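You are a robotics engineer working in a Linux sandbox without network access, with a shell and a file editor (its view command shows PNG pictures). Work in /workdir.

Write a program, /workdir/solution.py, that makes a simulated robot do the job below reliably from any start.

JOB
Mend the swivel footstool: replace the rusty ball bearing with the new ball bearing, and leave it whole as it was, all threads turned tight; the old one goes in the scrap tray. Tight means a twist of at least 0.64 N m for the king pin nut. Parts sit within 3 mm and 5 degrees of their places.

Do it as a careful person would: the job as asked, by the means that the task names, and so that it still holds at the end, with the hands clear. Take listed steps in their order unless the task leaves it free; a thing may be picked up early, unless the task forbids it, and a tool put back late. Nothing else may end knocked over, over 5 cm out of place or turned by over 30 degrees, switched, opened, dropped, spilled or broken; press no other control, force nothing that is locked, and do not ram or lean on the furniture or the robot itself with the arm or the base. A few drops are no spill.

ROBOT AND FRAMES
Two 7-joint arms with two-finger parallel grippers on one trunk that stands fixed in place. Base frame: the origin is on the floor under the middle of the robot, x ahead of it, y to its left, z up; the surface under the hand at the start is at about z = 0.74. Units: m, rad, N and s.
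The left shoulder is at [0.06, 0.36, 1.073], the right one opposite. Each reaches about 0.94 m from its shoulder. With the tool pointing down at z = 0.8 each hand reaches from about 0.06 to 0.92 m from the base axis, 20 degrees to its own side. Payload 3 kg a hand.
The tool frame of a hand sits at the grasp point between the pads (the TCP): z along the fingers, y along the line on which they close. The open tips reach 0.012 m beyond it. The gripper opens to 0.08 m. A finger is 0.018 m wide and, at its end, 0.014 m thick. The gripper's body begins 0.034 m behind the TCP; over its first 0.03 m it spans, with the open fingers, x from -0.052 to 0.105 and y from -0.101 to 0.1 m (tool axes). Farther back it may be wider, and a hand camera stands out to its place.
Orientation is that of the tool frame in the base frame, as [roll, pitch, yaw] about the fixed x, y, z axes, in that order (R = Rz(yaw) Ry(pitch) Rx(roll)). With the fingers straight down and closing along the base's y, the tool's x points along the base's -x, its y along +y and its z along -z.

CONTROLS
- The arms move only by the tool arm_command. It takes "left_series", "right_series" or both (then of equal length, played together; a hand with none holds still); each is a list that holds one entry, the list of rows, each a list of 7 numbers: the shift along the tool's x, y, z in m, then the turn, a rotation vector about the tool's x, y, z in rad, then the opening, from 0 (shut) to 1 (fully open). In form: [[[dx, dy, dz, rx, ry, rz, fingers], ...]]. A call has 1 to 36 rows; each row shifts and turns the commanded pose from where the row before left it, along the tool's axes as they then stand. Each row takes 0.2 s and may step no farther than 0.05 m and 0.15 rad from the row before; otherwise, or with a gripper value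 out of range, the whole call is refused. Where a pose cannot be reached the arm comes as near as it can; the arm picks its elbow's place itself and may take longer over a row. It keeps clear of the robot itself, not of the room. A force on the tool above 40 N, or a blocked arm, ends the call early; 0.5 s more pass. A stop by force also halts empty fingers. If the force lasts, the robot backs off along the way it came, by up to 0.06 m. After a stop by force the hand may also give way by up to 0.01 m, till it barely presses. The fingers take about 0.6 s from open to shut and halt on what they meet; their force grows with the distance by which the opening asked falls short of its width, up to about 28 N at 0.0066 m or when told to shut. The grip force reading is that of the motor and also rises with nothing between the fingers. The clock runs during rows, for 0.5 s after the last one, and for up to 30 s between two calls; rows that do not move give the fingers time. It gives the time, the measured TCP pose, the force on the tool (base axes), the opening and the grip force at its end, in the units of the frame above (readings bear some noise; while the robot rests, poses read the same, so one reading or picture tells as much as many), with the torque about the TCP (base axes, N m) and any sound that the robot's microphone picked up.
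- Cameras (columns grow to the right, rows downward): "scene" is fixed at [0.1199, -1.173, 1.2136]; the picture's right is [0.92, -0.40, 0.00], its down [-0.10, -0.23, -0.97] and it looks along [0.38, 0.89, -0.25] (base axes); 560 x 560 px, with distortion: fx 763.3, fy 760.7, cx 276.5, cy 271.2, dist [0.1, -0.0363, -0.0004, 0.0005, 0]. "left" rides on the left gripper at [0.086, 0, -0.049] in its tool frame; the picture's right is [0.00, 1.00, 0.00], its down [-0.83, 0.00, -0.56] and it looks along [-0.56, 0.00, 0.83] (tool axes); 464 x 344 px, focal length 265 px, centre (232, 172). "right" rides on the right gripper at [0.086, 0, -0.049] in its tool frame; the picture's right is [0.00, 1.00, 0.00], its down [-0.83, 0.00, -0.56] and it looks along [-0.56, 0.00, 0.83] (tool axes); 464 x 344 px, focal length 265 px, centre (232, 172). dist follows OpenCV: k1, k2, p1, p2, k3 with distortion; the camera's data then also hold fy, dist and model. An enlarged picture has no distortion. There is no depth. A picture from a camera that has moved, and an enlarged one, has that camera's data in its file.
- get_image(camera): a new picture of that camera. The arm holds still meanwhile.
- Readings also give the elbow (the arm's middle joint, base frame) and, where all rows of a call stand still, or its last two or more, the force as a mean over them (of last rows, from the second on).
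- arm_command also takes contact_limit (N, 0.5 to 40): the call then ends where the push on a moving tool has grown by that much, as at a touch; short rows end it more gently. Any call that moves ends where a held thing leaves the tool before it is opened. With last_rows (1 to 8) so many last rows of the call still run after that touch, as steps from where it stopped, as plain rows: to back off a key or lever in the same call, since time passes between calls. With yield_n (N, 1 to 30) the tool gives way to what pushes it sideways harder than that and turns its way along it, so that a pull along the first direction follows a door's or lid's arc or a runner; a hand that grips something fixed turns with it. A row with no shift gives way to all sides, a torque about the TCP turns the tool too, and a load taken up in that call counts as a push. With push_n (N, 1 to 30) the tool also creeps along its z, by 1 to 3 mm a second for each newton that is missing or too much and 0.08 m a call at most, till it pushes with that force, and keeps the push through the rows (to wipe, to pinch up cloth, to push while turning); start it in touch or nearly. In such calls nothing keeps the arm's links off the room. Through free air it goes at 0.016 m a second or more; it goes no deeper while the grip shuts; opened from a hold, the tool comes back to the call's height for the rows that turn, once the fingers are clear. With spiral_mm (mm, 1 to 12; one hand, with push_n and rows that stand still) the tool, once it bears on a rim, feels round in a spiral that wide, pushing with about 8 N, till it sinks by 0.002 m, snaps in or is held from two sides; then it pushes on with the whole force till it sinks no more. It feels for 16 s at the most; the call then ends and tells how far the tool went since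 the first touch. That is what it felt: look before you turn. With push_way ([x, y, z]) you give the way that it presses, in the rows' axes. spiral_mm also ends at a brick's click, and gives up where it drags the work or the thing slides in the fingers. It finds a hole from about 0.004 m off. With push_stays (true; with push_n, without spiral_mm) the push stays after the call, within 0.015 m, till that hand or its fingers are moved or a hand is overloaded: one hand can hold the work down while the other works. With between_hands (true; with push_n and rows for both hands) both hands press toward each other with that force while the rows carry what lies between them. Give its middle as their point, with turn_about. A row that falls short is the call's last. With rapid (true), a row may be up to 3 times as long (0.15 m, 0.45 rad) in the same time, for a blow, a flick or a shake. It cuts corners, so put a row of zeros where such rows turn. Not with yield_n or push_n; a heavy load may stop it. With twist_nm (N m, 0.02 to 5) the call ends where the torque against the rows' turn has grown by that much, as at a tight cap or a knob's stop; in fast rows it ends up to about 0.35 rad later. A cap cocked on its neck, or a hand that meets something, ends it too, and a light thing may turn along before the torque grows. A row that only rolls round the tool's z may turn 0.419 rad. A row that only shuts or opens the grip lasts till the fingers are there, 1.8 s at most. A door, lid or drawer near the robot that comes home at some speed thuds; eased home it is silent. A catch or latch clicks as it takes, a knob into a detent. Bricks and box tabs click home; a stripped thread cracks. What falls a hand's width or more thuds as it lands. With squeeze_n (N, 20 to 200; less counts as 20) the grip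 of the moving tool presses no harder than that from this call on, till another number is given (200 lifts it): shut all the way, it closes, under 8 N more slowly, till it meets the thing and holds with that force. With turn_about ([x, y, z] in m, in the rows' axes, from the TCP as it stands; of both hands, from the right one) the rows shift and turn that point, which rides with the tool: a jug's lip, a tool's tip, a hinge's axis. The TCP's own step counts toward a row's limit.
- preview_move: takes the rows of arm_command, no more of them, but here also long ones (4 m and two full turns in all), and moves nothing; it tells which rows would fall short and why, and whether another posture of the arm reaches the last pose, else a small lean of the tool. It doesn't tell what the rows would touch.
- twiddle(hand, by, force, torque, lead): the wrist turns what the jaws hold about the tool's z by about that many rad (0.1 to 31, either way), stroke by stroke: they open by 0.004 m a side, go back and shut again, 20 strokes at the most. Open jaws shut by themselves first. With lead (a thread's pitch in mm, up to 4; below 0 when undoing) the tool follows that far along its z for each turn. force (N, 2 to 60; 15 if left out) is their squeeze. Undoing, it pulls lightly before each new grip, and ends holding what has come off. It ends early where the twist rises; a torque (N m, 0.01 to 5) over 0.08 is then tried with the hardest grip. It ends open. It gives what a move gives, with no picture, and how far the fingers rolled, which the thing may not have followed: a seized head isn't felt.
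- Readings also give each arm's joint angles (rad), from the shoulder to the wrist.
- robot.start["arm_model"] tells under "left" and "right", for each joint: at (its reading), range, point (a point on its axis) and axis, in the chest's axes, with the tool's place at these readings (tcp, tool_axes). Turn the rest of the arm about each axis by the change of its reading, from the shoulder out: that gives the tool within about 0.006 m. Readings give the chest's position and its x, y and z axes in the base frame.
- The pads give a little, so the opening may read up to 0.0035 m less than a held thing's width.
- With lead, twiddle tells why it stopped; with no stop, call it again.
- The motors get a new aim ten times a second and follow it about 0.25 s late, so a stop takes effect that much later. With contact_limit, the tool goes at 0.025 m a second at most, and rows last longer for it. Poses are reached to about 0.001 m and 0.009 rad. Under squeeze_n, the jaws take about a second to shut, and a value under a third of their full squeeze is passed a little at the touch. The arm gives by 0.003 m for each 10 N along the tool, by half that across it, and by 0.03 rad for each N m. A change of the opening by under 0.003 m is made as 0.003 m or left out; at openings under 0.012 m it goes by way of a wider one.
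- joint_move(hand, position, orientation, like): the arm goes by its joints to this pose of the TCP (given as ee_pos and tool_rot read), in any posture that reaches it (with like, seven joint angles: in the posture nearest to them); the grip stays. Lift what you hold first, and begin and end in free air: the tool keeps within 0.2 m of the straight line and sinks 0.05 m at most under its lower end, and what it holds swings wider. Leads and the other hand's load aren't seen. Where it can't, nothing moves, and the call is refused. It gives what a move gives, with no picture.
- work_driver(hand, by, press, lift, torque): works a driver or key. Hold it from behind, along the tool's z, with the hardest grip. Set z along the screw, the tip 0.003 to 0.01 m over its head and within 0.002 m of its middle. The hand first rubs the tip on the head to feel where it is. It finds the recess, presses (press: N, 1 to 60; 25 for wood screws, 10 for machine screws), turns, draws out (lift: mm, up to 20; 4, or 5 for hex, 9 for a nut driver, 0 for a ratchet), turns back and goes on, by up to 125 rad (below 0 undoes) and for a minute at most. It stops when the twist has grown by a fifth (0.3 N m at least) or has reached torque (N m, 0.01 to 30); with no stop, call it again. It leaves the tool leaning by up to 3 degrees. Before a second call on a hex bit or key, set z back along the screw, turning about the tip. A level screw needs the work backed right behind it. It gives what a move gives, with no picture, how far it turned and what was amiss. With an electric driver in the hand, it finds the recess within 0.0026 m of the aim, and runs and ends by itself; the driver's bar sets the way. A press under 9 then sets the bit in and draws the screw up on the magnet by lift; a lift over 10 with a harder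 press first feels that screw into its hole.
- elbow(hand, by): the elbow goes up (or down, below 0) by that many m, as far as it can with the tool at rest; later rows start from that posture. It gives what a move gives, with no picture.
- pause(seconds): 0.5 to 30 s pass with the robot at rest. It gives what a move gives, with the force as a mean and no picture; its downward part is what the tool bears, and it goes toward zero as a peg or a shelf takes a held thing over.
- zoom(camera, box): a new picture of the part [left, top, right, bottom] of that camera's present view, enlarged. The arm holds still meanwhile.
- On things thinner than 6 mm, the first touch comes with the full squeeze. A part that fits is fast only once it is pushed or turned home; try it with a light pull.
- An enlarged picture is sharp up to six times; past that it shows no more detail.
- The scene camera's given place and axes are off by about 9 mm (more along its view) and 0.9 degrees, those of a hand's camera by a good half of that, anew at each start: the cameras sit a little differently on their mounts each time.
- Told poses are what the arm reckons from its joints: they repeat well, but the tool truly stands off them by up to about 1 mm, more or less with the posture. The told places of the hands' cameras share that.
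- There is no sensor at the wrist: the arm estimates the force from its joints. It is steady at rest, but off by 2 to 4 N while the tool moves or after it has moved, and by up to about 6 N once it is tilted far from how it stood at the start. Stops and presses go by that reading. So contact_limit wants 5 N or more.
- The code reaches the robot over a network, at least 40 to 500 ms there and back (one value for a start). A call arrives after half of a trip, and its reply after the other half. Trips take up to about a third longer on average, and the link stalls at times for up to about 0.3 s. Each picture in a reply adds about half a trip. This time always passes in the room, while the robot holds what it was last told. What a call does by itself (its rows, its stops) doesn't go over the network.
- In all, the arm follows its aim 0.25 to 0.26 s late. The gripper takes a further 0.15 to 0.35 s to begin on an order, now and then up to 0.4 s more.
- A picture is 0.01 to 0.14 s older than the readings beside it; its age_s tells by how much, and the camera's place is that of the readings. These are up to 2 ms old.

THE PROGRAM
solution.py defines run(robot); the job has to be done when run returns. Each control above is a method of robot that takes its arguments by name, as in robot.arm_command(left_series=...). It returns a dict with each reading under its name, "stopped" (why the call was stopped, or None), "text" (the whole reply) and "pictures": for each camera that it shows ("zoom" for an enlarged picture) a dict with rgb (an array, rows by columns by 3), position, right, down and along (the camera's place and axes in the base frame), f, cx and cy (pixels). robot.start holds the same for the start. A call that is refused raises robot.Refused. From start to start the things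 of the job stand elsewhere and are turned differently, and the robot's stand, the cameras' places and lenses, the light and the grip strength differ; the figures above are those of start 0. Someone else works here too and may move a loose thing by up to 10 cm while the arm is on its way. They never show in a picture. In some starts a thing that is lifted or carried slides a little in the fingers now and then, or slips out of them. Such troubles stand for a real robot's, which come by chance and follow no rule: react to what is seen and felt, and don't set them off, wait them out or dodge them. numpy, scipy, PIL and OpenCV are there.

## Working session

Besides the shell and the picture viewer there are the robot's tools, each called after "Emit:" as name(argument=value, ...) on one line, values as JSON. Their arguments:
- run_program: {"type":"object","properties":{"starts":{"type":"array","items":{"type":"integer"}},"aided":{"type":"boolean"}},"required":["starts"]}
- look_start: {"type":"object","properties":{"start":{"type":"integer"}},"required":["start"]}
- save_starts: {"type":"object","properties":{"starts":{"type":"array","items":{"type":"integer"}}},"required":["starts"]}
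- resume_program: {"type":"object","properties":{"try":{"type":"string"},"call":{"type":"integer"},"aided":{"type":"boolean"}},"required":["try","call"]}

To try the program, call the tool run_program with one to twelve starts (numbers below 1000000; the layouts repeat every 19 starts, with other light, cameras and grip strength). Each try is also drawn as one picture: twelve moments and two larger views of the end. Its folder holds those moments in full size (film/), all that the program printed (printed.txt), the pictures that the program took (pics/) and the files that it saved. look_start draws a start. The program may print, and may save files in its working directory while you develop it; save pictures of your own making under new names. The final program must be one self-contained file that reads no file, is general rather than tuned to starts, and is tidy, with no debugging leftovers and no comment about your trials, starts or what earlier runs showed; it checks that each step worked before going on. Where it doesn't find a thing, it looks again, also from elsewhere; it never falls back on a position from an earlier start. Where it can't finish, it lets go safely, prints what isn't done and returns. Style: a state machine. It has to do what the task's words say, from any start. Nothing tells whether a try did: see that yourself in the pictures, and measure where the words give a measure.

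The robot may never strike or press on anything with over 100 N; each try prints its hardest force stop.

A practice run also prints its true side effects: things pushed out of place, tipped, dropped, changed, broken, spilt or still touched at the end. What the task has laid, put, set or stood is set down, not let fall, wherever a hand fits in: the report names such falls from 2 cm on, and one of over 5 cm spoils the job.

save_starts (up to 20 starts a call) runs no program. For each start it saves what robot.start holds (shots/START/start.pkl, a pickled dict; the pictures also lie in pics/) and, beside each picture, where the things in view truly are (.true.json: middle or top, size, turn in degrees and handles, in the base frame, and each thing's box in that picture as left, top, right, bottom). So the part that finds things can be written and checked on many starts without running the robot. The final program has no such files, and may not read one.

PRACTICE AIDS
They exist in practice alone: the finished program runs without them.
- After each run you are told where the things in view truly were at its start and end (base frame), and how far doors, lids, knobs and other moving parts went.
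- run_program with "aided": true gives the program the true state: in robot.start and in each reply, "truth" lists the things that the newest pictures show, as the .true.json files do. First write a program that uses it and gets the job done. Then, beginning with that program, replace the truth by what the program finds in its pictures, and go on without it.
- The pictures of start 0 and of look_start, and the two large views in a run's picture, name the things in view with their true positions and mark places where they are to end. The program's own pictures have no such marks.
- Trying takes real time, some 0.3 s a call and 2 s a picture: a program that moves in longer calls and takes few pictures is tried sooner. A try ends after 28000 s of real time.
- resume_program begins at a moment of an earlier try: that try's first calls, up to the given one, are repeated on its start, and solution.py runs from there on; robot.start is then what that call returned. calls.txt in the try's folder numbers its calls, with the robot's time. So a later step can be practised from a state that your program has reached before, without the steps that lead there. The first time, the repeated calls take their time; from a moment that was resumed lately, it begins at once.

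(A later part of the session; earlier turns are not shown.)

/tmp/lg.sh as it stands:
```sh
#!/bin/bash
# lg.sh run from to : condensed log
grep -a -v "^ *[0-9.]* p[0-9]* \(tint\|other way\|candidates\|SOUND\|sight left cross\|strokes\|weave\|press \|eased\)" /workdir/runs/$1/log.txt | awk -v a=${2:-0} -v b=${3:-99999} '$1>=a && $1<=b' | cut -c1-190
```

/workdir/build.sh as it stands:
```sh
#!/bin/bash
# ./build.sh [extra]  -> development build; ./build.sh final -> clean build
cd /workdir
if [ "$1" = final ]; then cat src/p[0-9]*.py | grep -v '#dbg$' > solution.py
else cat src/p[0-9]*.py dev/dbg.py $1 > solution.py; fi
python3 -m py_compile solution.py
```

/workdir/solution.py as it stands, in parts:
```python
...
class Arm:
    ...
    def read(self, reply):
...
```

```bash
cd /workdir && for d in runs/052_start*; do echo == $d; grep -a -E "twists|jaw offset|drawn|BINDS|weave|SETBACK|STOP|UNW" $d/log.txt | grep -a -v "come off its\|twist at the wrist" | cut -c1-170 | sed 's/widths.*//' | head -44; done | head -300
```

```text
== runs/052_start103
 243.1 p49 weave 4.6 [ 0.1  1.1 -1.1]
 244.6 p50 jaw offset [-0.37  1.4  -0.11] turn -0.5
 267.0 p50 twists [0.   0.87 1.48 1.55 1.49 1.3  1.15] to 19.8° right [-4.1 -4.9 32.2] 
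 273.6 p51 drawn [ 0.3  0.3 -1.8]
 309.0 p54 weave 3.7 [-1.9  2.2 -0.6]
 310.2 p55 jaw offset [1.   0.63 1.07] turn -0.9
 339.1 p55 twists [0.   0.57 0.94 0.82 0.74 0.51 0.29 0.17 0.13 0.42 0.12 0.08 0.25 0.08 0.3 ] to 45.0° right [-0.9 -1.3 32.2] 
 344.7 p56 drawn [ 0.6 -0.3 -1.2]
 997.2 p96 UNWIND left (586.2 231.3 937.8|122.5° t0.6) [-0.92  0.41  1.18  2.21 -0.52  0.82 -3.54]
1004.0 p96 UNWINDING left (578.9 360.1 1119.3|0.3° t0.2) [-1.22 -0.3   1.12  2.08  0.29  1.21 -0.21]
1007.6 p96 UNWOUND left (580.4 359.5 1100.2|0.1° t0.3) [ 0.45 -0.11 -0.44  2.11 -0.05  1.14  0.04]
1081.2 p104 weave 4.7 [-0.3  0.4 -0.7]
1083.7 p105 jaw offset [ 1.17  0.67 -0.04] turn 0.6
1104.9 p105 twists [0.   0.22 0.76 0.79 0.93 1.01 1.01] to 16.0° right [-6.5 -3.2 32.6] 
1111.1 p106 drawn [-0.3  0.5 -1.6]
1126.7 p107 jaw offset [ 1.15 -0.46  0.58] turn -0.5
1151.0 p110 weave 4.4 [-0.2  1.4 -1.2]
1152.4 p111 jaw offset [ 0.73  0.85 -0.58] turn -0.1
1172.5 p111 twists [0.   0.47 1.27 1.38] to 8.6° right [-0.7  2.2 32.5] 
1178.7 p112 drawn [-0.4  1.1 -2.3]
1194.0 p113 jaw offset [ 0.99  1.   -0.35] turn -0.5
1215.3 p115 UNWIND right (440.3 -480.2 1059.8|-0.1° t0.2) [ 0.35 -0.54 -0.61  2.54 -0.35  1.08 -0.02]
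1217.1 p115 UNWINDING right (580.3 -359.9 1120.1|-0.1° t0.2) [ 0.55 -0.13 -0.52  2.08 -0.07  1.19  0.05]
1218.2 p115 UNWOUND right (580.4 -360.0 1099.5|-0.1° t0.3) [ 0.54 -0.12 -0.53  2.11 -0.06  1.13  0.05]
1257.5 p118 UNWIND left (440.4 480.2 1060.4|0.0° t0.4) [ 0.41 -0.56 -0.67  2.54 -0.38  1.1   0.01]
1260.1 p118 UNWINDING left (579.4 361.4 1120.3|0.1° t0.3) [ 0.62 -0.15 -0.59  2.08 -0.08  1.18  0.07]
1262.8 p118 UNWOUND left (579.9 360.4 1100.1|-0.0° t0.2) [-0.4  -0.11  0.39  2.12  0.04  1.13 -0.04]
== runs/052_start108
 175.3 p44 right STOP stopped in row 2 (right hand): the held thing left the tool; the commanded pose is now the measured one (458.7 6.9 765.1|42.9° t0.4) [0.4 1.7 0.1]
 175.3 p44 SETBACK the spanner slipped out of the fingers 
 232.2 p52 weave 4.4 [-0.8 -0.6 -1.6]
 233.5 p53 jaw offset [-0.32  1.01  0.42] turn -0.4
 253.7 p53 twists [0.   0.02 1.39 1.25 1.   0.98 1.04] to 19.8° right [-4.  -4.8 32.5] 
 260.0 p54 drawn [-0.6 -1.5 -1.4]
 278.4 p56 left STOP stopped in row 6 (left hand): the held thing left the tool; the commanded pose is now the measured one (629.4 337.5 938.0|56.6° t1.3) [-0.4 -1.2 -1. 
 278.4 p56 SETBACK the spanner slipped out of the fingers 
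 328.6 p61 left STOP stopped in row 14 (left hand): the held thing left the tool; the commanded pose is now the measured one (750.8 586.4 1097.3|40.3° t0.1) [-0.4 -1.   1
 328.6 p61 SETBACK the left arm was stopped: stopped in row 14 (left hand): the held thing left the tool; the commanded pose is now the measured one 
 330.2 p61 SETBACK the spanner slipped out of the fingers 
 372.6 p68 left STOP stopped in row 7 (left hand): the held thing left the tool; the commanded pose is now the measured one (601.1 357.0 940.3|47.0° t1.4) [-0.4 -0.9 -0.9
 372.6 p68 SETBACK the spanner slipped out of the fingers 
 423.5 p72 left STOP stopped in row 7 (left hand): the held thing left the tool; the commanded pose is now the measured one (679.9 475.1 966.0|-133.9° t0.1) [ 0.4 -1.5 -1
 423.5 p72 SETBACK the spanner slipped out of the fingers 
 474.4 p80 weave 4.4 [-1.3 -0.9 -2.3]
 475.8 p81 jaw offset [ 1.23  0.86 -0.52] turn -0.4
 503.9 p81 twists [ 0.    0.25  0.76  0.75  0.32  0.08  0.05 -0.09  0.02  0.01 -0.16 -0.08 -0.1  -0.23 -0.19] to 45.0° right [-0.5 -0.7 31.8] 
 510.2 p82 drawn [ 0.9 -2.4  0.1]
 664.5 p87 UNWIND left (583.2 256.3 937.2|125.5° t0.6) [ 1.31  0.34 -1.13  2.24  0.44  0.81  2.07]
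 668.5 p87 UNWINDING left (579.5 360.7 1119.2|0.1° t0.4) [ 1.39 -0.44 -1.23  2.06 -0.43  1.26  0.33]
 671.9 p87 UNWOUND left (580.2 359.8 1099.5|0.2° t0.1) [-0.22 -0.11  0.21  2.12  0.02  1.13 -0.01]
 845.8 p98 left STOP stopped in row 5 (left hand): the held thing left the tool; the commanded pose is now the measured one (474.8 4.7 818.9|-40.9° t0.4) [ 0.7 -2.2 -0.2]
 845.8 p98 SETBACK the rusty bearing slipped out of the fingers 
 905.7 p105 left STOP stopped in row 5 (left hand): the held thing left the tool; the commanded pose is now the measured one (701.7 -4.2 901.4|-15.4° t0.3) [-0.7 -1.8 -0.
 905.7 p105 SETBACK the new bearing slipped out of the fingers 
 934.9 p108 left STOP stopped in row 10 (left hand): the held thing left the tool; the commanded pose is now the measured one (705.2 -11.4 787.7|-15.0° t0.1) [-0.7 -1.6 -
 934.9 p108 SETBACK the new bearing slipped out of the fingers 
 962.6 p111 SETBACK the fingers came down on top of the new bearing 
 970.8 p112 SETBACK the new bearing is not where it was 
1317.4 p140 weave 4.9 [-0.6 -2.5 -1.3]
1318.8 p141 jaw offset [0.68 0.94 0.43] turn -0.1
1343.0 p141 twists [0.   0.59 0.91 0.88 1.12 1.23 1.26 1.14 1.17 1.15] to 18.0° right [-4.1 -3.4 33.2] 
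1348.7 p142 drawn [ 0.1 -1.5 -2.5]
1364.8 p143 jaw offset [0.59 0.6  0.88] turn -1.1
1396.7 p146 right STOP stopped in row 10 (right hand): the held thing left the tool; the commanded pose is now the measured one (460.1 5.4 788.6|-40.3° t0.2) [ 1.5  1.5 -
1396.7 p146 SETBACK the spanner slipped out of the fingers 
== runs/052_start127
 249.8 p49 weave 4.8 [ 0.1 -1.2 -1. ]
 251.4 p50 jaw offset [-0.19  1.49 -0.45] turn -0.4
 274.5 p50 twists [0.   0.95 1.36 1.3  1.42 1.23 1.19] to 18.0° right [-5.3 -6.6 32.7] 
 280.6 p51 drawn [ 0.7 -0.8 -1. ]
 315.1 p54 weave 3.2 [ 2.9 -1.7  0.5]
 317.5 p55 jaw offset [ 0.93  0.89 -0.73] turn -0.0
 350.2 p55 twists [ 0.    0.88  0.77  0.58  0.17 -0.01 -0.01 -0.01  0.03  0.16  0.29  0.16  0.16  0.23  0.18] to 45.0° right [-1.5 -4.4 32.7] 
 356.8 p56 drawn [ 0.5 -0.7  0.8]
 794.6 p81 left STOP stopped in row 3 (left hand): it sank and bears again, or is held from two sides; the commanded pose is now the measured one (582.7 258.3 859.8|-12.2
1111.7 p102 weave 5.0 [ 1.2 -1.8 -0.1]
1114.4 p103 jaw offset [ 1.1   0.86 -0.16] turn 0.0
1138.4 p103 twists [0.   0.32 0.62 0.75 1.05 0.92 1.11 1.12 1.14] to 20.0° right [-5.5 -1.9 32.3] 
1144.8 p104 drawn [ 0.8 -0.5  1.3]
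1160.5 p105 jaw offset [0.73 1.04 0.4 ] turn -1.0
== runs/052_start133
 273.6 p49 weave 19.3 [ 5.6 -0.6 -1.4]
 292.5 p49 weave 2.7 [-0.6  0.6 -2.3]
 295.1 p50 jaw offset [ 1.59 -0.23 -0.37] turn 0.6
 328.4 p50 twists [ 0.    0.39  1.31  1.21  1.33  1.1   0.8   0.69  0.35  0.27  0.03 -0.1   0.06  0.01  0.15] to 45.0° right [ 4.   0.  31.6] 
 334.9 p51 drawn [-2.2  0.8 -0.5]
 614.4 p62 UNWIND left (460.6 319.5 935.5|84.5° t0.0) [ 0.99 -0.32 -0.94  2.68 -0.41  0.7   1.87]
 617.6 p62 UNWINDING left (580.6 359.4 1120.7|0.0° t0.0) [ 1.42 -0.46 -1.25  2.05 -0.46  1.28  0.35]
 621.0 p62 UNWOUND left (579.9 360.2 1100.2|-0.2° t0.1) [-0.03 -0.1   0.03  2.11  0.01  1.13 -0.01]
 817.5 p80 SETBACK the ring is not where it was 
 969.6 p93 UNWIND left (579.4 161.6 941.9|144.4° t0.4) [-0.72  0.43  1.12  2.15 -0.52  0.86 -3.05]
 976.0 p93 UNWINDING left (580.7 359.2 1120.1|0.3° t0.1) [-1.06 -0.22  1.    2.07  0.2   1.2  -0.14]
 978.7 p93 UNWOUND left (579.9 360.3 1099.8|0.3° t0.1) [-0.08 -0.11  0.07  2.12  0.01  1.13  0.  ]
1044.1 p94 UNWIND left (581.5 161.2 941.7|127.1° t0.4) [-0.47  0.3   0.86  2.16 -0.32  0.81 -3.48]
1051.1 p94 UNWINDING left (579.8 360.6 1118.4|0.3° t0.2) [-0.7  -0.14  0.67  2.07  0.1   1.19 -0.07]
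1053.2 p94 UNWOUND left (580.3 360.1 1099.9|0.2° t0.2) [-0.06 -0.1   0.05  2.12  0.01  1.13 -0.  ]
1181.6 p104 weave 18.2 [-1.4  0.6 -0.4]
1194.2 p104 weave 4.2 [-1.   0.7 -0.8]
1195.7 p105 jaw offset [0.66 0.79 2.01] turn -0.5
1222.8 p105 twists [0.   0.82 0.87 0.97 1.17 1.16 1.14 1.29 1.25] to 17.2° right [-0.3  1.3 32.1] 
1229.4 p106 drawn [-2.8  1.3  0.5]
1244.2 p107 jaw offset [0.81 1.29 2.07] turn 0.0
== runs/052_start136
 199.1 p46 weave 4.6 [-0.1  0.6  0. ]
 201.6 p47 jaw offset [ 1.37 -0.9  -0.21] turn 0.2
 220.8 p47 twists [0.   0.55 1.24 1.52 1.37] to 13.8° right [ 6.3  4.1 31.9] 
 227.7 p48 drawn [-2.3  1.   0.5]
 263.0 p51 weave 4.7 [-0.1  0.5  1.1]
 264.4 p52 jaw offset [ 0.99  0.76 -0.52] turn -0.2
 294.7 p52 twists [0.   0.72 1.43 1.44 1.56 1.07 0.67 0.62 0.38 0.19 0.19 0.29 0.22 0.31 0.15] to 45.0° right [ 6.7  1.2 32. ] 
 300.4 p53 drawn [-1.4 -1.4  2.4]
1021.1 p101 weave 4.7 [-1.   1.6  0.6]
1022.5 p102 jaw offset [ 0.89  1.07 -0.36] turn -0.4
1046.8 p102 twists [0.   0.29 0.86 0.86 0.69 0.93 0.9  1.27 1.16 1.3 ] to 20.0° right [-3.9 -3.5 33.4] 
1053.3 p103 drawn [ 0.  -0.2  0.9]
1068.4 p104 jaw offset [ 1.21 -0.22  0.09] turn -0.9
== runs/052_start139
 226.1 p49 weave 4.6 [-2.3  2.5 -1.3]
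 228.4 p50 jaw offset [-0.42  1.41  0.92] turn -0.3
 253.4 p50 twists [0.   0.68 1.22 1.29 1.2  1.09 0.6  0.49 0.44 0.13 0.05] to 32.4° right [-2.9 -7.5 33.1] 
 259.1 p51 drawn [-0.8  1.5 -0.1]
 946.4 p96 weave 4.8 [ 0.2  3.2 -1.8]
 947.8 p97 jaw offset [0.95 1.   0.9 ] turn -0.4
 969.3 p97 twists [0.   0.5  0.54 0.65 0.77 0.71 1.22 1.29] to 22.3° right [-7.8 -5.8 32.5] 
 975.7 p98 drawn [-0.6  3.9 -3.3]
 991.4 p99 jaw offset [1.09 1.26 1.51] turn -1.0
== runs/052_start140
 247.4 p49 weave 18.8 [-1.   1.6 -2.1]
 259.5 p49 weave 4.2 [-0.7  0.8 -1.3]
 260.8 p50 jaw offset [ 1.14 -0.41  2.27] turn -0.2
 289.7 p50 twists [0.   0.46 1.47 1.81 1.84 1.65 1.32 1.13 0.84 0.73 0.49 0.41 0.36 0.53 0.45] to 45.0° right [ 1.8  2.1 32.5] 
 295.2 p51 drawn [-0.1 -0.4 -1.3]
 456.1 p56 UNWIND left (585.2 172.5 938.7|120.1° t0.6) [ 1.4   0.43 -1.1   2.15  0.53  0.85  2.07]
 460.3 p56 UNWINDING left (580.3 360.3 1121.1|-0.1° t0.1) [ 1.4  -0.43 -1.24  2.05 -0.43  1.27  0.33]
 463.6 p56 UNWOUND left (579.7 360.0 1100.3|-0.1° t0.0) [-0.13 -0.1   0.12  2.12  0.02  1.13 -0.01]
 847.9 p88 UNWIND left (584.7 173.1 942.1|145.3° t0.1) [-0.6   0.34  0.96  2.16 -0.38  0.82 -3.14]
 854.1 p88 UNWINDING left (580.7 360.2 1120.6|-0.0° t0.1) [-0.81 -0.16  0.77  2.07  0.12  1.19 -0.1 ]
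 856.1 p88 UNWOUND left (579.9 360.3 1100.0|-0.0° t0.3) [-0.14 -0.11  0.14  2.12  0.02  1.13 -0.01]
 919.7 p89 UNWIND left (585.0 173.5 942.6|128.6° t0.2) [-0.5   0.3   0.87  2.16 -0.32  0.81 -3.47]
 926.4 p89 UNWINDING left (580.6 359.9 1120.3|-0.1° t0.3) [-0.7  -0.14  0.67  2.07  0.09  1.19 -0.07]
 928.1 p89 UNWOUND left (579.8 359.8 1100.1|-0.2° t0.3) [-0.14 -0.1   0.14  2.12  0.02  1.13 -0.02]
1062.2 p99 weave 4.2 [-1.8  0.9 -0.5]
1064.5 p100 jaw offset [ 1.27 -0.72  0.01] turn -0.3
1085.0 p100 twists [0.   0.49 0.68 0.81 1.09 1.18 1.11] to 16.0° right [-6.4 -4.9 35.4] 
1091.0 p101 drawn [-0.1  1.  -2.2]
1107.4 p102 jaw offset [ 1.36 -0.47  0.28] turn -0.7
== runs/052_start141
 229.7 p49 weave 4.3 [ 2.3  1.9 -0.8]
 231.1 p50 jaw offset [-0.43  1.14 -0.11] turn -0.7
 252.2 p50 twists [0.   0.48 1.03 1.11 1.29 0.86 0.77] to 19.8° right [-4.8 -8.1 33.6] 
 257.8 p51 drawn [ 2.2  2.6 -2.4]
 295.2 p54 weave 2.2 [ 1.9  2.7 -1.1]
 297.2 p55 jaw offset [1.01 1.02 0.13] turn -0.6
 326.1 p55 twists [ 0.    0.79  0.57  0.53  0.52  0.22  0.04  0.04  0.14  0.13  0.17 -0.07 -0.07  0.1  -0.  ] to 45.0° right [-2.1 -4.  33.8] 
 331.7 p56 drawn [ 2.2  3.8 -1.5]
 486.2 p61 UNWIND left (587.8 228.6 937.4|123.2° t0.8) [ 1.32  0.39 -1.11  2.19  0.47  0.84  2.07]
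 490.2 p61 UNWINDING left (579.5 360.2 1120.8|0.3° t0.3) [ 1.37 -0.42 -1.22  2.06 -0.42  1.25  0.32]
 493.4 p61 UNWOUND left (580.0 360.0 1100.0|-0.1° t0.1) [-0.04 -0.1   0.04  2.11  0.01  1.13 -0.01]
1070.2 p104 weave 4.5 [-0.9  3.7 -3.9]
1071.6 p105 jaw offset [ 1.2  -0.49  2.03] turn -0.7
1093.1 p105 twists [0.   0.23 0.43 0.66 0.73 0.96 0.93 0.98] to 20.0° right [-5.2 -2.3 33.2] 
1098.8 p106 drawn [ 1.   1.8 -1. ]
1113.6 p107 jaw offset [1.34 1.06 1.77] turn -1.5
1137.8 p110 weave 4.2 [ 0.7  2.1 -2.1]
1139.0 p111 jaw offset [-0.21  1.47  1.98] turn -0.3
1157.8 p111 twists [0.   0.38 0.98 1.36 1.51] to 10.3° right [-0.2  1.2 32.7] 
1163.8 p112 drawn [ 2.3  2.9 -2.1]
1178.2 p113 jaw offset [-0.34  1.02  2.41] turn -0.1
1245.4 p119 UNWIND left (588.0 228.3 935.4|-14.0° t0.1) [-0.65  0.28  0.91  2.22 -0.32  0.77  0.23]
1247.4 p119 UNWINDING left (579.8 360.2 1119.5|-0.0° t0.4) [-0.85 -0.17  0.81  2.07  0.13  1.19 -0.1 ]
1249.5 p119 UNWOUND left (579.7 360.0 1099.5|0.1° t0.2) [-0.08 -0.11  0.07  2.12  0.01  1.13 -0.01]
== runs/052_start146
 148.2 p33 left STOP stopped in row 7 (left hand): the force on the tool passed its limit at 40 N (the readings are from after the stop); the commanded pose is now the me
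 271.5 p49 weave 4.8 [ 1.5 -2.8  0.9]
 273.1 p50 jaw offset [-0.18  1.39  0.55] turn -0.7
 298.2 p50 twists [0.   0.49 1.32 1.54 1.66 1.33 1.34] to 18.0° right [-3.3 -7.1 33.2] 
 304.7 p51 drawn [ 1.2 -1.3 -0.5]
 348.0 p54 weave 3.7 [7.4 0.4 0.2]
 350.9 p55 jaw offset [0.05 0.85 0.02] turn 0.1
 385.6 p55 twists [0.   1.06 0.86 0.81 0.56 0.3  0.2  0.35 0.2  0.31 0.37 0.31 0.24 0.22 0.34] to 45.0° right [ 0.2 -5.3 33.3] 
 391.9 p56 drawn [ 1.9 -0.3 -0.2]
1180.3 p104 weave 4.4 [ 0.2 -2.6  0. ]
1183.3 p105 jaw offset [ 1.53 -0.35  0.38] turn -0.4
1209.5 p105 twists [0.   0.39 0.65 0.83 1.14 1.21 1.24 1.24 1.32] to 20.0° right [-3.3 -3.5 33. ] 
1216.4 p106 drawn [ 2.4 -0.1 -0.6]
1232.7 p107 jaw offset [ 1.51 -0.76  1.17] turn -0.2
== runs/052_start78
 241.5 p48 weave 4.1 [-2.1 -1.1 -1.7]
 242.7 p49 jaw offset [ 1.09  0.74 -0.16] turn -0.6
 272.6 p49 twists [ 0.    0.93  1.47  1.56  1.23  1.05  0.76  0.68  0.45  0.44  0.31  0.12  0.01 -0.05 -0.  ] to 45.0° right [-0.4 -4.5 31.6] 
 279.0 p50 drawn [-1.5 -1.2 -1.5]
 309.8 p52 UNWIND left (760.7 378.8 936.2|-148.3° t2.0) [-0.65  0.81  0.83  1.5  -0.59  1.13 -2.3 ]
 314.4 p52 UNWINDING left (580.9 358.5 1119.5|-0.0° t0.2) [-0.8  -0.16  0.76  2.08  0.12  1.18 -0.09]
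 316.6 p52 UNWOUND left (579.8 360.1 1100.1|-0.1° t0.1) [ 0.01 -0.1  -0.01  2.11 -0.    1.13  0.  ]
1031.5 p98 left STOP stopped in row 3 (left hand): the held thing left the tool; the commanded pose is now the measured one (761.4 379.6 853.6|-147.4° t0.2) [-1.4 -1.3  1
1031.5 p98 SETBACK the spanner slipped out of the fingers 
1097.4 p106 weave 4.6 [-4.2 -1.5 -1.3]
1099.8 p107 jaw offset [-0.48  1.65 -0.44] turn -0.9
1122.8 p107 twists [0.   0.49 0.73 0.92 0.7  1.13 1.3  1.13 1.48] to 20.6° right [ 4.2  3.  31.6] 
1129.5 p108 drawn [ 0.3 -1.2  1.8]
1145.4 p109 jaw offset [-0.3   1.29  1.28] turn -0.4
1150.4 p109 left STOP stopped in row 16 (left hand): the held thing left the tool; the commanded pose is now the measured one (460.0 5.3 940.5|-41.8° t2.6) [ 0.2 -0.7  0.
1150.4 p109 SETBACK the spanner slipped out of the fingers 
== runs/052_start89
 231.5 p49 weave 17.6 [-0.8  1.9 -1.8]
 244.5 p49 weave 3.8 [ 0.3  1.1 -2.1]
 245.7 p50 jaw offset [-0.38  0.51  1.09] turn 0.1
 266.4 p50 twists [0.   0.21 1.4  1.25 1.29 1.15 0.95] to 19.8° right [-3.  -5.3 31.8] 
 272.0 p51 drawn [ 1.4  0.5 -2.1]
 307.4 p54 weave 3.9 [ 0.5  2.8 -1.4]
 309.6 p55 jaw offset [ 1.1   0.56 -0.41] turn -0.1
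 339.0 p55 twists [0.   0.62 0.9  0.81 0.63 0.36 0.27 0.28 0.4  0.21 0.25 0.21 0.2  0.11 0.1 ] to 45.0° right [-0.5 -3.7 32.8] 
 344.3 p56 drawn [-0.5  0.1 -1.8]
 503.8 p61 UNWIND left (584.2 253.6 938.2|125.6° t0.8) [ 1.31  0.34 -1.13  2.24  0.45  0.8   2.07]
 507.8 p61 UNWINDING left (579.9 360.7 1120.3|-0.1° t0.3) [ 1.38 -0.43 -1.23  2.06 -0.42  1.26  0.31]
 511.2 p61 UNWOUND left (580.5 359.8 1100.1|-0.1° t0.2) [-0.18 -0.1   0.17  2.11  0.02  1.13 -0.01]
 809.8 p87 SETBACK the fingers missed the cross 
 818.6 p88 SETBACK the cross is not where it was 
 885.7 p95 left STOP stopped in row 8 (left hand): the held thing left the tool; the commanded pose is now the measured one (667.7 319.5 947.7|-50.5° t0.5) [ 0.1  1.2 -0.
 885.7 p95 SETBACK the cross slipped out of the fingers 
 926.3 p99 left STOP stopped in row 10 (left hand): the held thing left the tool; the commanded pose is now the measured one (758.4 381.4 956.9|-59.3° t0.2) [ 1.   1.1 -0
 926.3 p99 SETBACK the cross slipped out of the fingers 
1287.7 p125 weave 4.5 [ 0.8 -0.1 -1.9]
1289.1 p126 jaw offset [0.68 0.52 2.21] turn 0.0
1314.3 p126 twists [0.   0.46 0.63 0.83 1.04 1.08 1.19 1.19 1.27] to 20.0° right [-6.9 -3.1 33.5] 
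1321.0 p127 drawn [ 1.1  1.2 -1.6]
1335.0 p128 jaw offset [0.68 0.47 1.23] turn 0.4
== runs/052_start98
 197.5 p46 weave 4.6 [ 0.5  0.2 -1.1]
 198.9 p47 jaw offset [ 0.86  0.63 -0.13] turn -0.3
 227.1 p47 twists [0.   0.48 1.21 1.48 1.79 1.53 1.19 0.96 0.68 0.47 0.4  0.24 0.35 0.21 0.26] to 45.0° right [ 2.7  0.8 31.4] 
 232.7 p48 drawn [-0.4 -0.8 -2.5]
 468.7 p55 UNWIND left (604.3 281.9 940.3|131.5° t0.6) [ 1.25  0.42 -1.14  2.18  0.53  0.85  2.07]
 472.9 p55 UNWINDING left (579.8 359.9 1120.3|-0.1° t0.1) [ 1.36 -0.4  -1.21  2.06 -0.39  1.25  0.3 ]
 476.0 p55 UNWOUND left (580.2 360.1 1099.9|-0.1° t0.2) [-0.04 -0.1   0.04  2.11  0.    1.13 -0.  ]
 496.6 p57 UNWIND left (604.2 281.3 933.5|130.8° t0.5) [ 1.2   0.41 -1.08  2.18  0.5   0.83  2.08]
 500.8 p57 UNWINDING left (580.1 360.5 1121.2|0.2° t0.2) [ 1.32 -0.35 -1.19  2.06 -0.35  1.24  0.27]
 503.8 p57 UNWOUND left (580.1 360.2 1100.4|-0.3° t0.2) [-0.03 -0.1   0.03  2.12  0.    1.13 -0.01]
 987.5 p98 weave 4.9 [ 0.4 -1.3 -0.7]
 988.9 p99 jaw offset [ 1.08  1.04 -0.27] turn -0.4
1012.5 p99 twists [0.   0.62 0.64 0.86 0.83 0.96 1.11 1.02 1.17 1.28] to 22.0° right [-4.1 -6.2 31.9] 
1019.0 p100 drawn [-0.8 -1.  -2.1]
1034.5 p101 jaw offset [ 1.57 -0.52 -0.23] turn -0.3
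```

```bash
cd /workdir && /tmp/lg.sh 052_start146 95 190 | cut -c1-260; grep -a "148\.\|147\.\|146\.\|145\." runs/052_start146/q.txt | head; grep -a "STOP" runs/052_start146/log.txt | head -1; echo; /tmp/lg.sh 052_start89 785 890 | grep -v ELBOW
```

```text
  97.8 p28 sight left seat (583.9 254.6 909.2|-38.7° t0.1) q0.95 off [0.1 0.3 0.2] TRUE(584 255 886 -39.0° tilt 0)
 101.5 p29 sight left seat (583.8 254.6 909.1|-38.7° t0.2) q0.95 off [-0.1  0.2 -0. ] TRUE(584 255 886 -39.0° tilt 0)
 101.5 p29 calibrated left [-0.99  1.12 -0.68  4.06  7.44  3.65] (583.8 254.4 909.0|-38.9° t0.1) [0.9, 0.98, 0.98, 0.92, 0.93, 0.93]
 101.5 p29 STATE lift_seat call 65 real 160 rss 116
 106.3 p30 sight left seat (583.5 254.2 909.4|-39.0° t0.4) q1.00 off [-0.3 -0.2  0.4] TRUE(584 255 886 -39.0° tilt 0)
 113.8 p30 lowered False -0.8 tips 148.6
 115.7 p30 closed on seat 0.0298 27.8 (-0.3 -0.9 8.8|0.2° t0.0) [ 0.5 -0.3  1.6]
 127.5 p31 grip seat (-0.8 0.0 8.5|0.0° t0.1) q0.59 slide [-0.5  0.9 -0.3] -0.1° w 0.0298 TRUE(414 590 803 33.0° tilt 0)
 132.6 p31 set down seat True 0.5 (415.2 589.1 786.0|33.1° t0.0)
 137.6 p32 sight left seat (415.8 589.2 786.4|33.0° t0.4) q1.00 off [ 0.3 -0.1  0.4] TRUE(415 590 763 33.0° tilt 0)
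 137.6 p32 STATE study_nut call 82 real 212 rss 116
 144.4 p33 sight left nut (584.1 254.5 883.1|21.2° t0.4) q0.97 off [ 0.2  0.  -0.9] TRUE(584 255 880 -39.0° tilt 0)
 148.2 p33 left STOP stopped in row 7 (left hand): the force on the tool passed its limit at 40 N (the readings are from after the stop); the commanded pose is now the mea (583.8 254.9 896.6
 148.2 p33 nut felt at 0.8845999999999999 seen at 0.8831423749330071
 151.2 p34 sight left nut (584.0 254.4 883.4|21.1° t0.3) q0.98 off [-0.1 -0.1 -1.2] TRUE(584 255 880 -39.0° tilt 0)
 155.3 p35 sight left nut (583.8 254.2 884.5|21.0° t0.4) q0.94 off [-0.  -0.3 -0.1] TRUE(584 255 880 -39.0° tilt 0)
 159.4 p36 sight left nut (583.7 254.1 884.9|21.0° t0.1) q0.97 off [-0.1 -0.2  0.3] TRUE(584 255 880 -39.0° tilt 0)
 161.9 p37 sight left nut (584.3 254.7 884.8|21.0° t0.2) q0.99 off [0.8 0.4 0.2] TRUE(584 255 880 -39.0° tilt 0)
 165.9 p38 sight left nut (583.5 254.2 883.1|21.0° t0.2) q0.89 off [-0.2 -0.1 -1.5] TRUE(584 255 880 -39.0° tilt 0)
 170.0 p39 sight left nut (584.1 254.7 883.7|21.0° t0.1) q0.99 off [ 0.5  0.4 -0.9] TRUE(584 255 880 -39.0° tilt 0)
 173.2 p40 sight left nut (583.9 255.5 883.7|21.2° t0.1) q0.93 off [ 0.2  1.1 -0.9] TRUE(584 255 880 -39.0° tilt 0)
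 173.2 p40 calibrated left [-1.16  2.25 -0.78  8.34  7.95  3.31] (583.7 254.5 884.6|21.2° t0.1) [0.79, 0.95, 0.49, 0.99, 0.89, 0.98, 0.79]
 180.1 p41 sight left base (582.4 253.0 768.5|-39.1° t0.8) q0.68 off [-1.4 -1.5 -1.5] TRUE(584 255 812 -39.0° tilt 0)
 180.1 p41 STATE loosen_nut call 107 real 248 rss 117
 146.2 left (583.5 254.7 904.2|-11.4° t0.3) [-0.14  0.22  0.34  2.27 -0.12  0.67  0.08] aside 0.02
 148.2 left (583.8 254.9 896.6|-11.4° t0.3) [-0.14  0.24  0.33  2.27 -0.12  0.65  0.09] aside 0.02
1146.9 left (626.3 469.9 766.3|11.4° t0.2) [-0.38  0.62  0.17  2.08 -0.22  0.45  0.16] aside 0.03
 148.2 p33 left STOP stopped in row 7 (left hand): the force on the tool passed its limit at 40 N (the readings are from after the stop); the commanded pose is now the mea (583.8 254.9 896.6|-11.4° t0.3) [2.5 0.6 2.2]

 792.1 p85 inserted True [ 0.3 -0.   0.7] [ 0.6  0.6 -0.2]
 796.1 p86 sight left ring (584.5 254.5 869.4|-11.3° t0.2) q0.88 off [-0.2  0.2  0.1] TRUE(585 255 862 -71.0° tilt 0)
 796.1 p86 STATE stack_pin call 408 real 1273 rss 117
 804.4 p87 lowered False 0.3 tips 1.6
 806.6 p87 closed on cross 0.0 26.1 (0.6 -0.0 -5.9|-44.9° t0.3) [1.  1.2 0.4]
 809.8 p87 SETBACK the fingers missed the cross 
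 809.8 p87 STATE recover call 416 real 1292 rss 117
 813.0 p87 STATE tidy call 418 real 1296 rss 117
 813.0 p87 STATE stack_pin call 418 real 1296 rss 117
 818.6 p88 SETBACK the cross is not where it was 
 818.6 p88 STATE recover call 422 real 1305 rss 117
 837.4 p91 both views (788.1 514.3 753.4|49.8° t0.9) [0.74 0.67] low 3.9
 837.4 p91 STATE tidy call 435 real 1329 rss 117
 849.1 p92 lowered False -0.4 tips 1.2
 850.7 p92 closed on cross 0.0513 36.3 (-0.6 0.4 -5.2|45.0° t0.2) [-0.7  1.2  2.2]
 858.7 p93 grip cross (-0.1 0.1 -4.2|45.3° t0.4) q0.93 slide [ 0.5 -0.4  1. ] -0.2° w 0.0515 TRUE(805 426 783 -40.0° tilt 0)
 862.4 p93 set down cross False 2.4 (804.4 425.4 748.0|50.0° t0.0)
 866.5 p94 STATE recover call 454 real 1374 rss 117
 870.1 p94 STATE tidy call 456 real 1378 rss 117
 870.1 p94 STATE stack_pin call 456 real 1378 rss 117
 877.1 p95 lowered False 0.3 tips 1.8
 878.9 p95 closed on cross 0.0515 36.6 (-0.3 0.2 -5.9|44.7° t0.3) [0.  0.4 0.6]
 885.7 p95 left STOP stopped in row 8 (left hand): the held thing left the tool; the commanded pose is now the measured one (667.7 319.5 947.7|-50.5° t0.5) [ 0.1  1.2 -0.3]
 885.7 p95 SETBACK the cross slipped out of the fingers 
 885.7 p95 STATE recover call 465 real 1399 rss 117
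```

```bash
cd /workdir && cp -r src /tmp/src_052 && ./build.sh final && python3 dev/lint.py | tail -8; wc -l solution.py; grep -n -i "dbg\|log(\|_peek\|_checkpoint\|_resume\|_state" solution.py | head; python3 -c "import ast;ast.parse(open('solution.py').read())"; md5sum solution.py
```

```text
unused local across seat_jaw
unused local sway seat_jaw
unused local start seat_jaw
unused local rest seat_jaw
unused globals {'run'}
unused methods set() unused attrs set()
unknown attrs {'TOOL_AXES', 'CELL', 'MIDDLE', 'FULL_OPENING', 'WRIST_ASIDE', 'WRIST_BEHIND'}
long []
2346 solution.py
765:    logs = np.log(np.asarray(colours, np.float32) + 8.0)
789:        logs = np.log(colours + 8.0)
99067d52f7b95471bdea7d592b7d8a5e  solution.py
```

Emit:
run_program(starts=[1000,1001,1002,1003,1004,1005,1006,1007,1008,1009,1010,1011])

```text
start 1000: the program ran to its end; ended at 1283 s after 558 calls; force stops 1, the hardest at 40 N; side effects: none; picture: runs/053_start1000/film.png
truly, at the start (base frame, m): footstool base middle [0.683, 0.345, 0.812], turned -93.0 degrees; new ball bearing middle [0.755, 0.023, 0.745], turned -76.0 degrees; seat cross middle [0.683, 0.345, 0.871], turned -93.0 degrees; round wooden seat middle [0.683, 0.345, 0.886], turned -93.0 degrees; king pin nut middle [0.683, 0.345, 0.88], turned -93.0 degrees; swivel scrap top [0.737, -0.114, 0.744], turned -110.0 degrees; spanner middle [0.59, 0.031, 0.745], turned -106.0 degrees
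truly, at the end (base frame, m): footstool base middle [0.68, 0.346, 0.812], turned -93.0 degrees; bearing ring middle [0.681, 0.346, 0.862], turned -78.0 degrees; seat cross middle [0.681, 0.346, 0.871], turned -94.0 degrees; round wooden seat middle [0.681, 0.346, 0.886], turned -93.0 degrees; king pin nut middle [0.68, 0.346, 0.88], turned -4.0 degrees; rusty ball bearing middle [0.736, -0.114, 0.749], turned 174.0 degrees; swivel scrap top [0.737, -0.114, 0.744], turned -110.0 degrees
The footstool is mended.

start 1001: the program ran to its end; ended at 1765 s after 803 calls; force stops 0; side effects: none; picture: runs/053_start1001/film.png
truly, at the start (base frame, m): footstool base middle [0.584, 0.256, 0.812], turned -39.0 degrees; new ball bearing middle [0.701, -0.005, 0.745], turned -67.0 degrees; bearing ring middle [0.584, 0.256, 0.862], turned -39.0 degrees; seat cross middle [0.584, 0.256, 0.871], turned -39.0 degrees; round wooden seat middle [0.584, 0.256, 0.886], turned -39.0 degrees; swivel scrap top [0.661, -0.246, 0.744], turned -98.0 degrees; leaflet middle [0.874, -0.224, 0.873], turned -92.0 degrees; scrap tray middle [0.661, -0.246, 0.752], turned -98.0 degrees; spanner middle [0.487, -0.126, 0.745], turned -80.0 degrees
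truly, at the end (base frame, m): footstool base middle [0.565, 0.271, 0.812], turned -27.0 degrees; bearing ring middle [0.565, 0.271, 0.862], turned -25.0 degrees; seat cross middle [0.565, 0.271, 0.871], turned -27.0 degrees; round wooden seat middle [0.565, 0.272, 0.886], turned -27.0 degrees; king pin nut middle [0.565, 0.271, 0.88], turned -11.0 degrees; rusty ball bearing middle [0.659, -0.246, 0.749], turned -98.0 degrees; swivel scrap top [0.661, -0.246, 0.744], turned -98.0 degrees; scrap tray middle [0.661, -0.246, 0.752], turned -98.0 degrees
Trying again, since the spanner slipped out of the fingers.
Trying again, since the spanner slipped out of the fingers.
The footstool is mended.

start 1002: the program ran to its end; ended at 1250 s after 633 calls; force stops 0; side effects: none; picture: runs/053_start1002/film.png
truly, at the start (base frame, m): footstool base middle [0.685, 0.153, 0.812], turned -62.0 degrees; new ball bearing middle [0.613, -0.14, 0.745], turned -52.0 degrees; seat cross middle [0.685, 0.153, 0.871], turned -62.0 degrees; round wooden seat middle [0.685, 0.153, 0.886], turned -62.0 degrees; king pin nut middle [0.685, 0.153, 0.88], turned -62.0 degrees; swivel scrap top [0.691, -0.266, 0.744], turned -106.0 degrees; spanner middle [0.528, -0.183, 0.745], turned -88.0 degrees
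truly, at the end (base frame, m): footstool base middle [0.681, 0.157, 0.812], turned -59.0 degrees; bearing ring middle [0.682, 0.157, 0.862], turned -73.0 degrees; seat cross middle [0.682, 0.157, 0.871], turned -58.0 degrees; round wooden seat middle [0.681, 0.157, 0.886], turned -58.0 degrees; king pin nut middle [0.681, 0.157, 0.88], turned 102.0 degrees; rusty ball bearing middle [0.689, -0.264, 0.749], turned -144.0 degrees; swivel scrap top [0.691, -0.266, 0.744], turned -106.0 degrees; spanner middle [0.528, -0.183, 0.745], turned -88.0 degrees
The footstool is mended.

start 1003: the program ran to its end; ended at 1217 s after 578 calls; force stops 0; side effects: none; picture: runs/053_start1003/film.png
truly, at the start (base frame, m): footstool base middle [0.797, 0.282, 0.812], turned 12.0 degrees; new ball bearing middle [0.764, 0.039, 0.745], turned -112.0 degrees; seat cross middle [0.797, 0.282, 0.871], turned 12.0 degrees; round wooden seat middle [0.797, 0.282, 0.886], turned 12.0 degrees; king pin nut middle [0.797, 0.282, 0.88], turned 12.0 degrees; swivel scrap top [0.74, -0.116, 0.744], turned -108.0 degrees; scrap tray middle [0.74, -0.116, 0.752], turned -108.0 degrees; spanner middle [0.626, -0.05, 0.745], turned -94.0 degrees; leaflet middle [0.955, -0.123, 0.873], turned -96.0 degrees
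truly, at the end (base frame, m): footstool base middle [0.797, 0.282, 0.812], turned 12.0 degrees; bearing ring middle [0.797, 0.282, 0.862], turned 179.0 degrees; seat cross middle [0.797, 0.282, 0.871], turned 13.0 degrees; round wooden seat middle [0.797, 0.282, 0.886], turned 13.0 degrees; king pin nut middle [0.797, 0.282, 0.88], turned 115.0 degrees; rusty ball bearing middle [0.742, -0.116, 0.749], turned -89.0 degrees; swivel scrap top [0.74, -0.116, 0.744], turned -108.0 degrees
Trying again, since the ring is not where it was.
The footstool is mended.

start 1004: the program ran to its end; ended at 1171 s after 559 calls; force stops 0; side effects: none; picture: runs/053_start1004/film.png
truly, at the start (base frame, m): footstool base middle [0.634, 0.318, 0.812], turned -50.0 degrees; new ball bearing middle [0.701, 0.044, 0.745], turned -82.0 degrees; seat cross middle [0.634, 0.318, 0.871], turned -50.0 degrees; round wooden seat middle [0.634, 0.318, 0.886], turned -50.0 degrees; swivel scrap top [0.707, -0.099, 0.744], turned -91.0 degrees; spanner middle [0.551, -0.016, 0.745], turned -60.0 degrees; scrap tray middle [0.707, -0.099, 0.752], turned -91.0 degrees
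truly, at the end (base frame, m): footstool base middle [0.633, 0.318, 0.812], turned -49.0 degrees; bearing ring middle [0.633, 0.319, 0.862], turned -63.0 degrees; seat cross middle [0.634, 0.318, 0.871], turned -49.0 degrees; round wooden seat middle [0.634, 0.318, 0.886], turned -50.0 degrees; king pin nut middle [0.633, 0.318, 0.88], turned 54.0 degrees; rusty ball bearing middle [0.706, -0.099, 0.749], turned -118.0 degrees; swivel scrap top [0.707, -0.099, 0.744], turned -91.0 degrees
The footstool is mended.

start 1005: the program ran to its end; ended at 1382 s after 591 calls; force stops 0; side effects: none; picture: runs/053_start1005/film.png
truly, at the start (base frame, m): footstool base middle [0.719, 0.366, 0.812], turned -68.0 degrees; new ball bearing middle [0.792, 0.119, 0.745], turned -115.0 degrees; seat cross middle [0.719, 0.366, 0.871], turned -68.0 degrees; round wooden seat middle [0.719, 0.366, 0.886], turned -68.0 degrees; swivel scrap top [0.726, -0.06, 0.744], turned -87.0 degrees; spanner middle [0.602, 0.021, 0.745], turned -102.0 degrees; scrap tray middle [0.726, -0.06, 0.752], turned -87.0 degrees
truly, at the end (base frame, m): footstool base middle [0.716, 0.368, 0.812], turned -68.0 degrees; new ball bearing middle [0.716, 0.368, 0.853], turned -109.0 degrees; bearing ring middle [0.717, 0.368, 0.862], turned -74.0 degrees; seat cross middle [0.716, 0.367, 0.871], turned -158.0 degrees; round wooden seat middle [0.716, 0.367, 0.886], turned -69.0 degrees; king pin nut middle [0.716, 0.368, 0.88], turned 55.0 degrees; rusty ball bearing middle [0.726, -0.061, 0.749], turned -58.0 degrees; swivel scrap top [0.726, -0.06, 0.744], turned -87.0 degrees
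Trying again, since the cross slipped out of the fingers.
Trying again, since the cross slipped out of the fingers.
The footstool is mended.

start 1006: the program ran to its end; ended at 1191 s after 576 calls; force stops 0; side effects: none; picture: runs/053_start1006/film.png
truly, at the start (base frame, m): footstool base middle [0.799, 0.236, 0.812], turned -6.0 degrees; new ball bearing middle [0.75, -0.055, 0.745], turned -107.0 degrees; seat cross middle [0.799, 0.236, 0.871], turned -6.0 degrees; round wooden seat middle [0.799, 0.236, 0.886], turned -6.0 degrees; swivel scrap top [0.756, -0.232, 0.744], turned -105.0 degrees; spanner middle [0.617, -0.192, 0.745], turned -83.0 degrees; scrap tray middle [0.756, -0.232, 0.752], turned -105.0 degrees; leaflet middle [0.935, -0.152, 0.873], turned -90.0 degrees
truly, at the end (base frame, m): footstool base middle [0.797, 0.235, 0.812], turned -6.0 degrees; bearing ring middle [0.798, 0.235, 0.862], turned -24.0 degrees; seat cross middle [0.798, 0.235, 0.871], turned -5.0 degrees; round wooden seat middle [0.798, 0.235, 0.886], turned -6.0 degrees; rusty ball bearing middle [0.757, -0.232, 0.749], turned -99.0 degrees; swivel scrap top [0.756, -0.232, 0.744], turned -105.0 degrees
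The footstool is mended.

start 1007: the program ran to its end; ended at 1612 s after 640 calls; force stops 0; side effects: none; picture: runs/053_start1007/film.png
truly, at the start (base frame, m): footstool base middle [0.582, 0.16, 0.812], turned -78.0 degrees; new ball bearing middle [0.629, -0.108, 0.745], turned -116.0 degrees; bearing ring middle [0.582, 0.16, 0.862], turned -78.0 degrees; seat cross middle [0.582, 0.16, 0.871], turned -78.0 degrees; round wooden seat middle [0.582, 0.16, 0.886], turned -78.0 degrees; rusty ball bearing middle [0.582, 0.16, 0.853], turned -78.0 degrees; swivel scrap top [0.64, -0.254, 0.744], turned -83.0 degrees; leaflet middle [0.823, -0.259, 0.873], turned -89.0 degrees; scrap tray middle [0.64, -0.254, 0.752], turned -83.0 degrees; spanner middle [0.495, -0.21, 0.745], turned -111.0 degrees
truly, at the end (base frame, m): footstool base middle [0.579, 0.164, 0.812], turned -76.0 degrees; new ball bearing middle [0.579, 0.164, 0.853], turned -138.0 degrees; bearing ring middle [0.579, 0.163, 0.862], turned 108.0 degrees; seat cross middle [0.578, 0.163, 0.871], turned 105.0 degrees; round wooden seat middle [0.579, 0.163, 0.886], turned -76.0 degrees; king pin nut middle [0.579, 0.164, 0.88], turned 38.0 degrees; rusty ball bearing middle [0.637, -0.255, 0.749], turned 160.0 degrees; swivel scrap top [0.64, -0.254, 0.744], turned -83.0 degrees; spanner middle [0.495, -0.21, 0.745], turned -110.0 degrees; scrap tray middle [0.64, -0.254, 0.752], turned -83.0 degrees
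Trying again, since the spanner slipped out of the fingers.
Trying again, since the spanner slipped out of the fingers.
Trying again, since the cross slipped out of the fingers.
Trying again, since the rusty bearing slipped out of the fingers.
Trying again, since the ring is not where it was.
Trying again, since the cross slipped out of the fingers.
The footstool is mended.

start 1008: the program ran to its end; ended at 1417 s after 561 calls; force stops 0; side effects: none; picture: runs/053_start1008/film.png
truly, at the start (base frame, m): footstool base middle [0.572, 0.247, 0.812], turned 5.0 degrees; new ball bearing middle [0.743, 0.01, 0.745], turned -92.0 degrees; bearing ring middle [0.572, 0.247, 0.862], turned 5.0 degrees; seat cross middle [0.572, 0.247, 0.871], turned 5.0 degrees; round wooden seat middle [0.572, 0.247, 0.886], turned 5.0 degrees; swivel scrap top [0.715, -0.127, 0.744], turned -86.0 degrees; spanner middle [0.587, -0.032, 0.745], turned -85.0 degrees; scrap tray middle [0.715, -0.127, 0.752], turned -86.0 degrees; leaflet middle [0.893, -0.044, 0.873], turned -87.0 degrees
truly, at the end (base frame, m): footstool base middle [0.571, 0.247, 0.812], turned 5.0 degrees; bearing ring middle [0.572, 0.247, 0.862], turned 3.0 degrees; seat cross middle [0.572, 0.248, 0.871], turned 4.0 degrees; round wooden seat middle [0.572, 0.248, 0.886], turned 5.0 degrees; king pin nut middle [0.571, 0.247, 0.88], turned 109.0 degrees; rusty ball bearing middle [0.715, -0.127, 0.749], turned -60.0 degrees; swivel scrap top [0.715, -0.127, 0.744], turned -86.0 degrees
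The footstool is mended.

start 1009: the program ran to its end; ended at 1222 s after 605 calls; force stops 0; side effects: none; picture: runs/053_start1009/film.png
truly, at the start (base frame, m): footstool base middle [0.785, 0.167, 0.812], turned -19.0 degrees; new ball bearing middle [0.701, -0.126, 0.745], turned -69.0 degrees; seat cross middle [0.785, 0.167, 0.871], turned -19.0 degrees; round wooden seat middle [0.785, 0.167, 0.886], turned -19.0 degrees; swivel scrap top [0.677, -0.242, 0.744], turned -90.0 degrees; scrap tray middle [0.677, -0.242, 0.752], turned -90.0 degrees; leaflet middle [0.897, -0.273, 0.873], turned -91.0 degrees; spanner middle [0.556, -0.2, 0.745], turned -76.0 degrees
truly, at the end (base frame, m): footstool base middle [0.785, 0.167, 0.812], turned -20.0 degrees; bearing ring middle [0.785, 0.167, 0.862], turned -38.0 degrees; seat cross middle [0.785, 0.167, 0.871], turned -20.0 degrees; round wooden seat middle [0.785, 0.167, 0.886], turned -19.0 degrees; king pin nut middle [0.785, 0.167, 0.88], turned 106.0 degrees; rusty ball bearing middle [0.674, -0.242, 0.749], turned -93.0 degrees; swivel scrap top [0.677, -0.242, 0.744], turned -90.0 degrees; spanner middle [0.555, -0.2, 0.745], turned -76.0 degrees
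Trying again, since the new bearing slipped out of the fingers.
Trying again, since the new bearing slipped out of the fingers.
The footstool is mended.

start 1010: the program ran to its end; ended at 1392 s after 666 calls; force stops 0; side effects: none; picture: runs/053_start1010/film.png
truly, at the start (base frame, m): footstool base middle [0.606, 0.281, 0.812], turned -8.0 degrees; new ball bearing middle [0.717, 0.013, 0.745], turned -103.0 degrees; seat cross middle [0.606, 0.281, 0.871], turned -8.0 degrees; round wooden seat middle [0.606, 0.281, 0.886], turned -8.0 degrees; king pin nut middle [0.606, 0.281, 0.88], turned -8.0 degrees; swivel scrap top [0.711, -0.14, 0.744], turned -92.0 degrees; spanner middle [0.587, -0.025, 0.745], turned -109.0 degrees
truly, at the end (base frame, m): footstool base middle [0.603, 0.281, 0.812], turned -8.0 degrees; bearing ring middle [0.603, 0.281, 0.862], turned -62.0 degrees; seat cross middle [0.603, 0.281, 0.871], turned -8.0 degrees; round wooden seat middle [0.603, 0.282, 0.886], turned -7.0 degrees; king pin nut middle [0.603, 0.281, 0.88], turned 110.0 degrees; rusty ball bearing middle [0.71, -0.139, 0.749], turned -20.0 degrees; swivel scrap top [0.711, -0.14, 0.744], turned -92.0 degrees
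Trying again, since the spanner slipped out of the fingers.
Trying again, since the spanner slipped out of the fingers.
Trying again, since the rusty bearing slipped out of the fingers.
Trying again, since the rusty bearing is not where it was.
Trying again, since the fingers came down on top of the ring.
Trying again, since the ring is not where it was.
Trying again, since the cross does not go into its place.
The footstool is mended.

start 1011: the program ran to its end; ended at 1519 s after 635 calls; force stops 0; side effects: none; picture: runs/053_start1011/film.png
truly, at the start (base frame, m): footstool base middle [0.677, 0.19, 0.812], turned -85.0 degrees; new ball bearing middle [0.762, -0.062, 0.745], turned -79.0 degrees; bearing ring middle [0.677, 0.19, 0.862], turned -85.0 degrees; seat cross middle [0.677, 0.19, 0.871], turned -85.0 degrees; round wooden seat middle [0.677, 0.19, 0.886], turned -85.0 degrees; king pin nut middle [0.677, 0.19, 0.88], turned -85.0 degrees; rusty ball bearing middle [0.677, 0.19, 0.853], turned -85.0 degrees; swivel scrap top [0.794, -0.293, 0.744], turned -103.0 degrees; spanner middle [0.609, -0.216, 0.745], turned -56.0 degrees
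truly, at the end (base frame, m): footstool base middle [0.675, 0.193, 0.812], turned -83.0 degrees; new ball bearing middle [0.676, 0.193, 0.853], turned -21.0 degrees; bearing ring middle [0.676, 0.193, 0.862], turned -101.0 degrees; seat cross middle [0.676, 0.193, 0.871], turned -83.0 degrees; round wooden seat middle [0.676, 0.193, 0.886], turned -84.0 degrees; king pin nut middle [0.675, 0.193, 0.88], turned 46.0 degrees; rusty ball bearing middle [0.793, -0.293, 0.749], turned -170.0 degrees; swivel scrap top [0.794, -0.293, 0.744], turned -103.0 degrees; spanner middle [0.608, -0.217, 0.745], turned -54.0 degrees
The footstool is mended.
```

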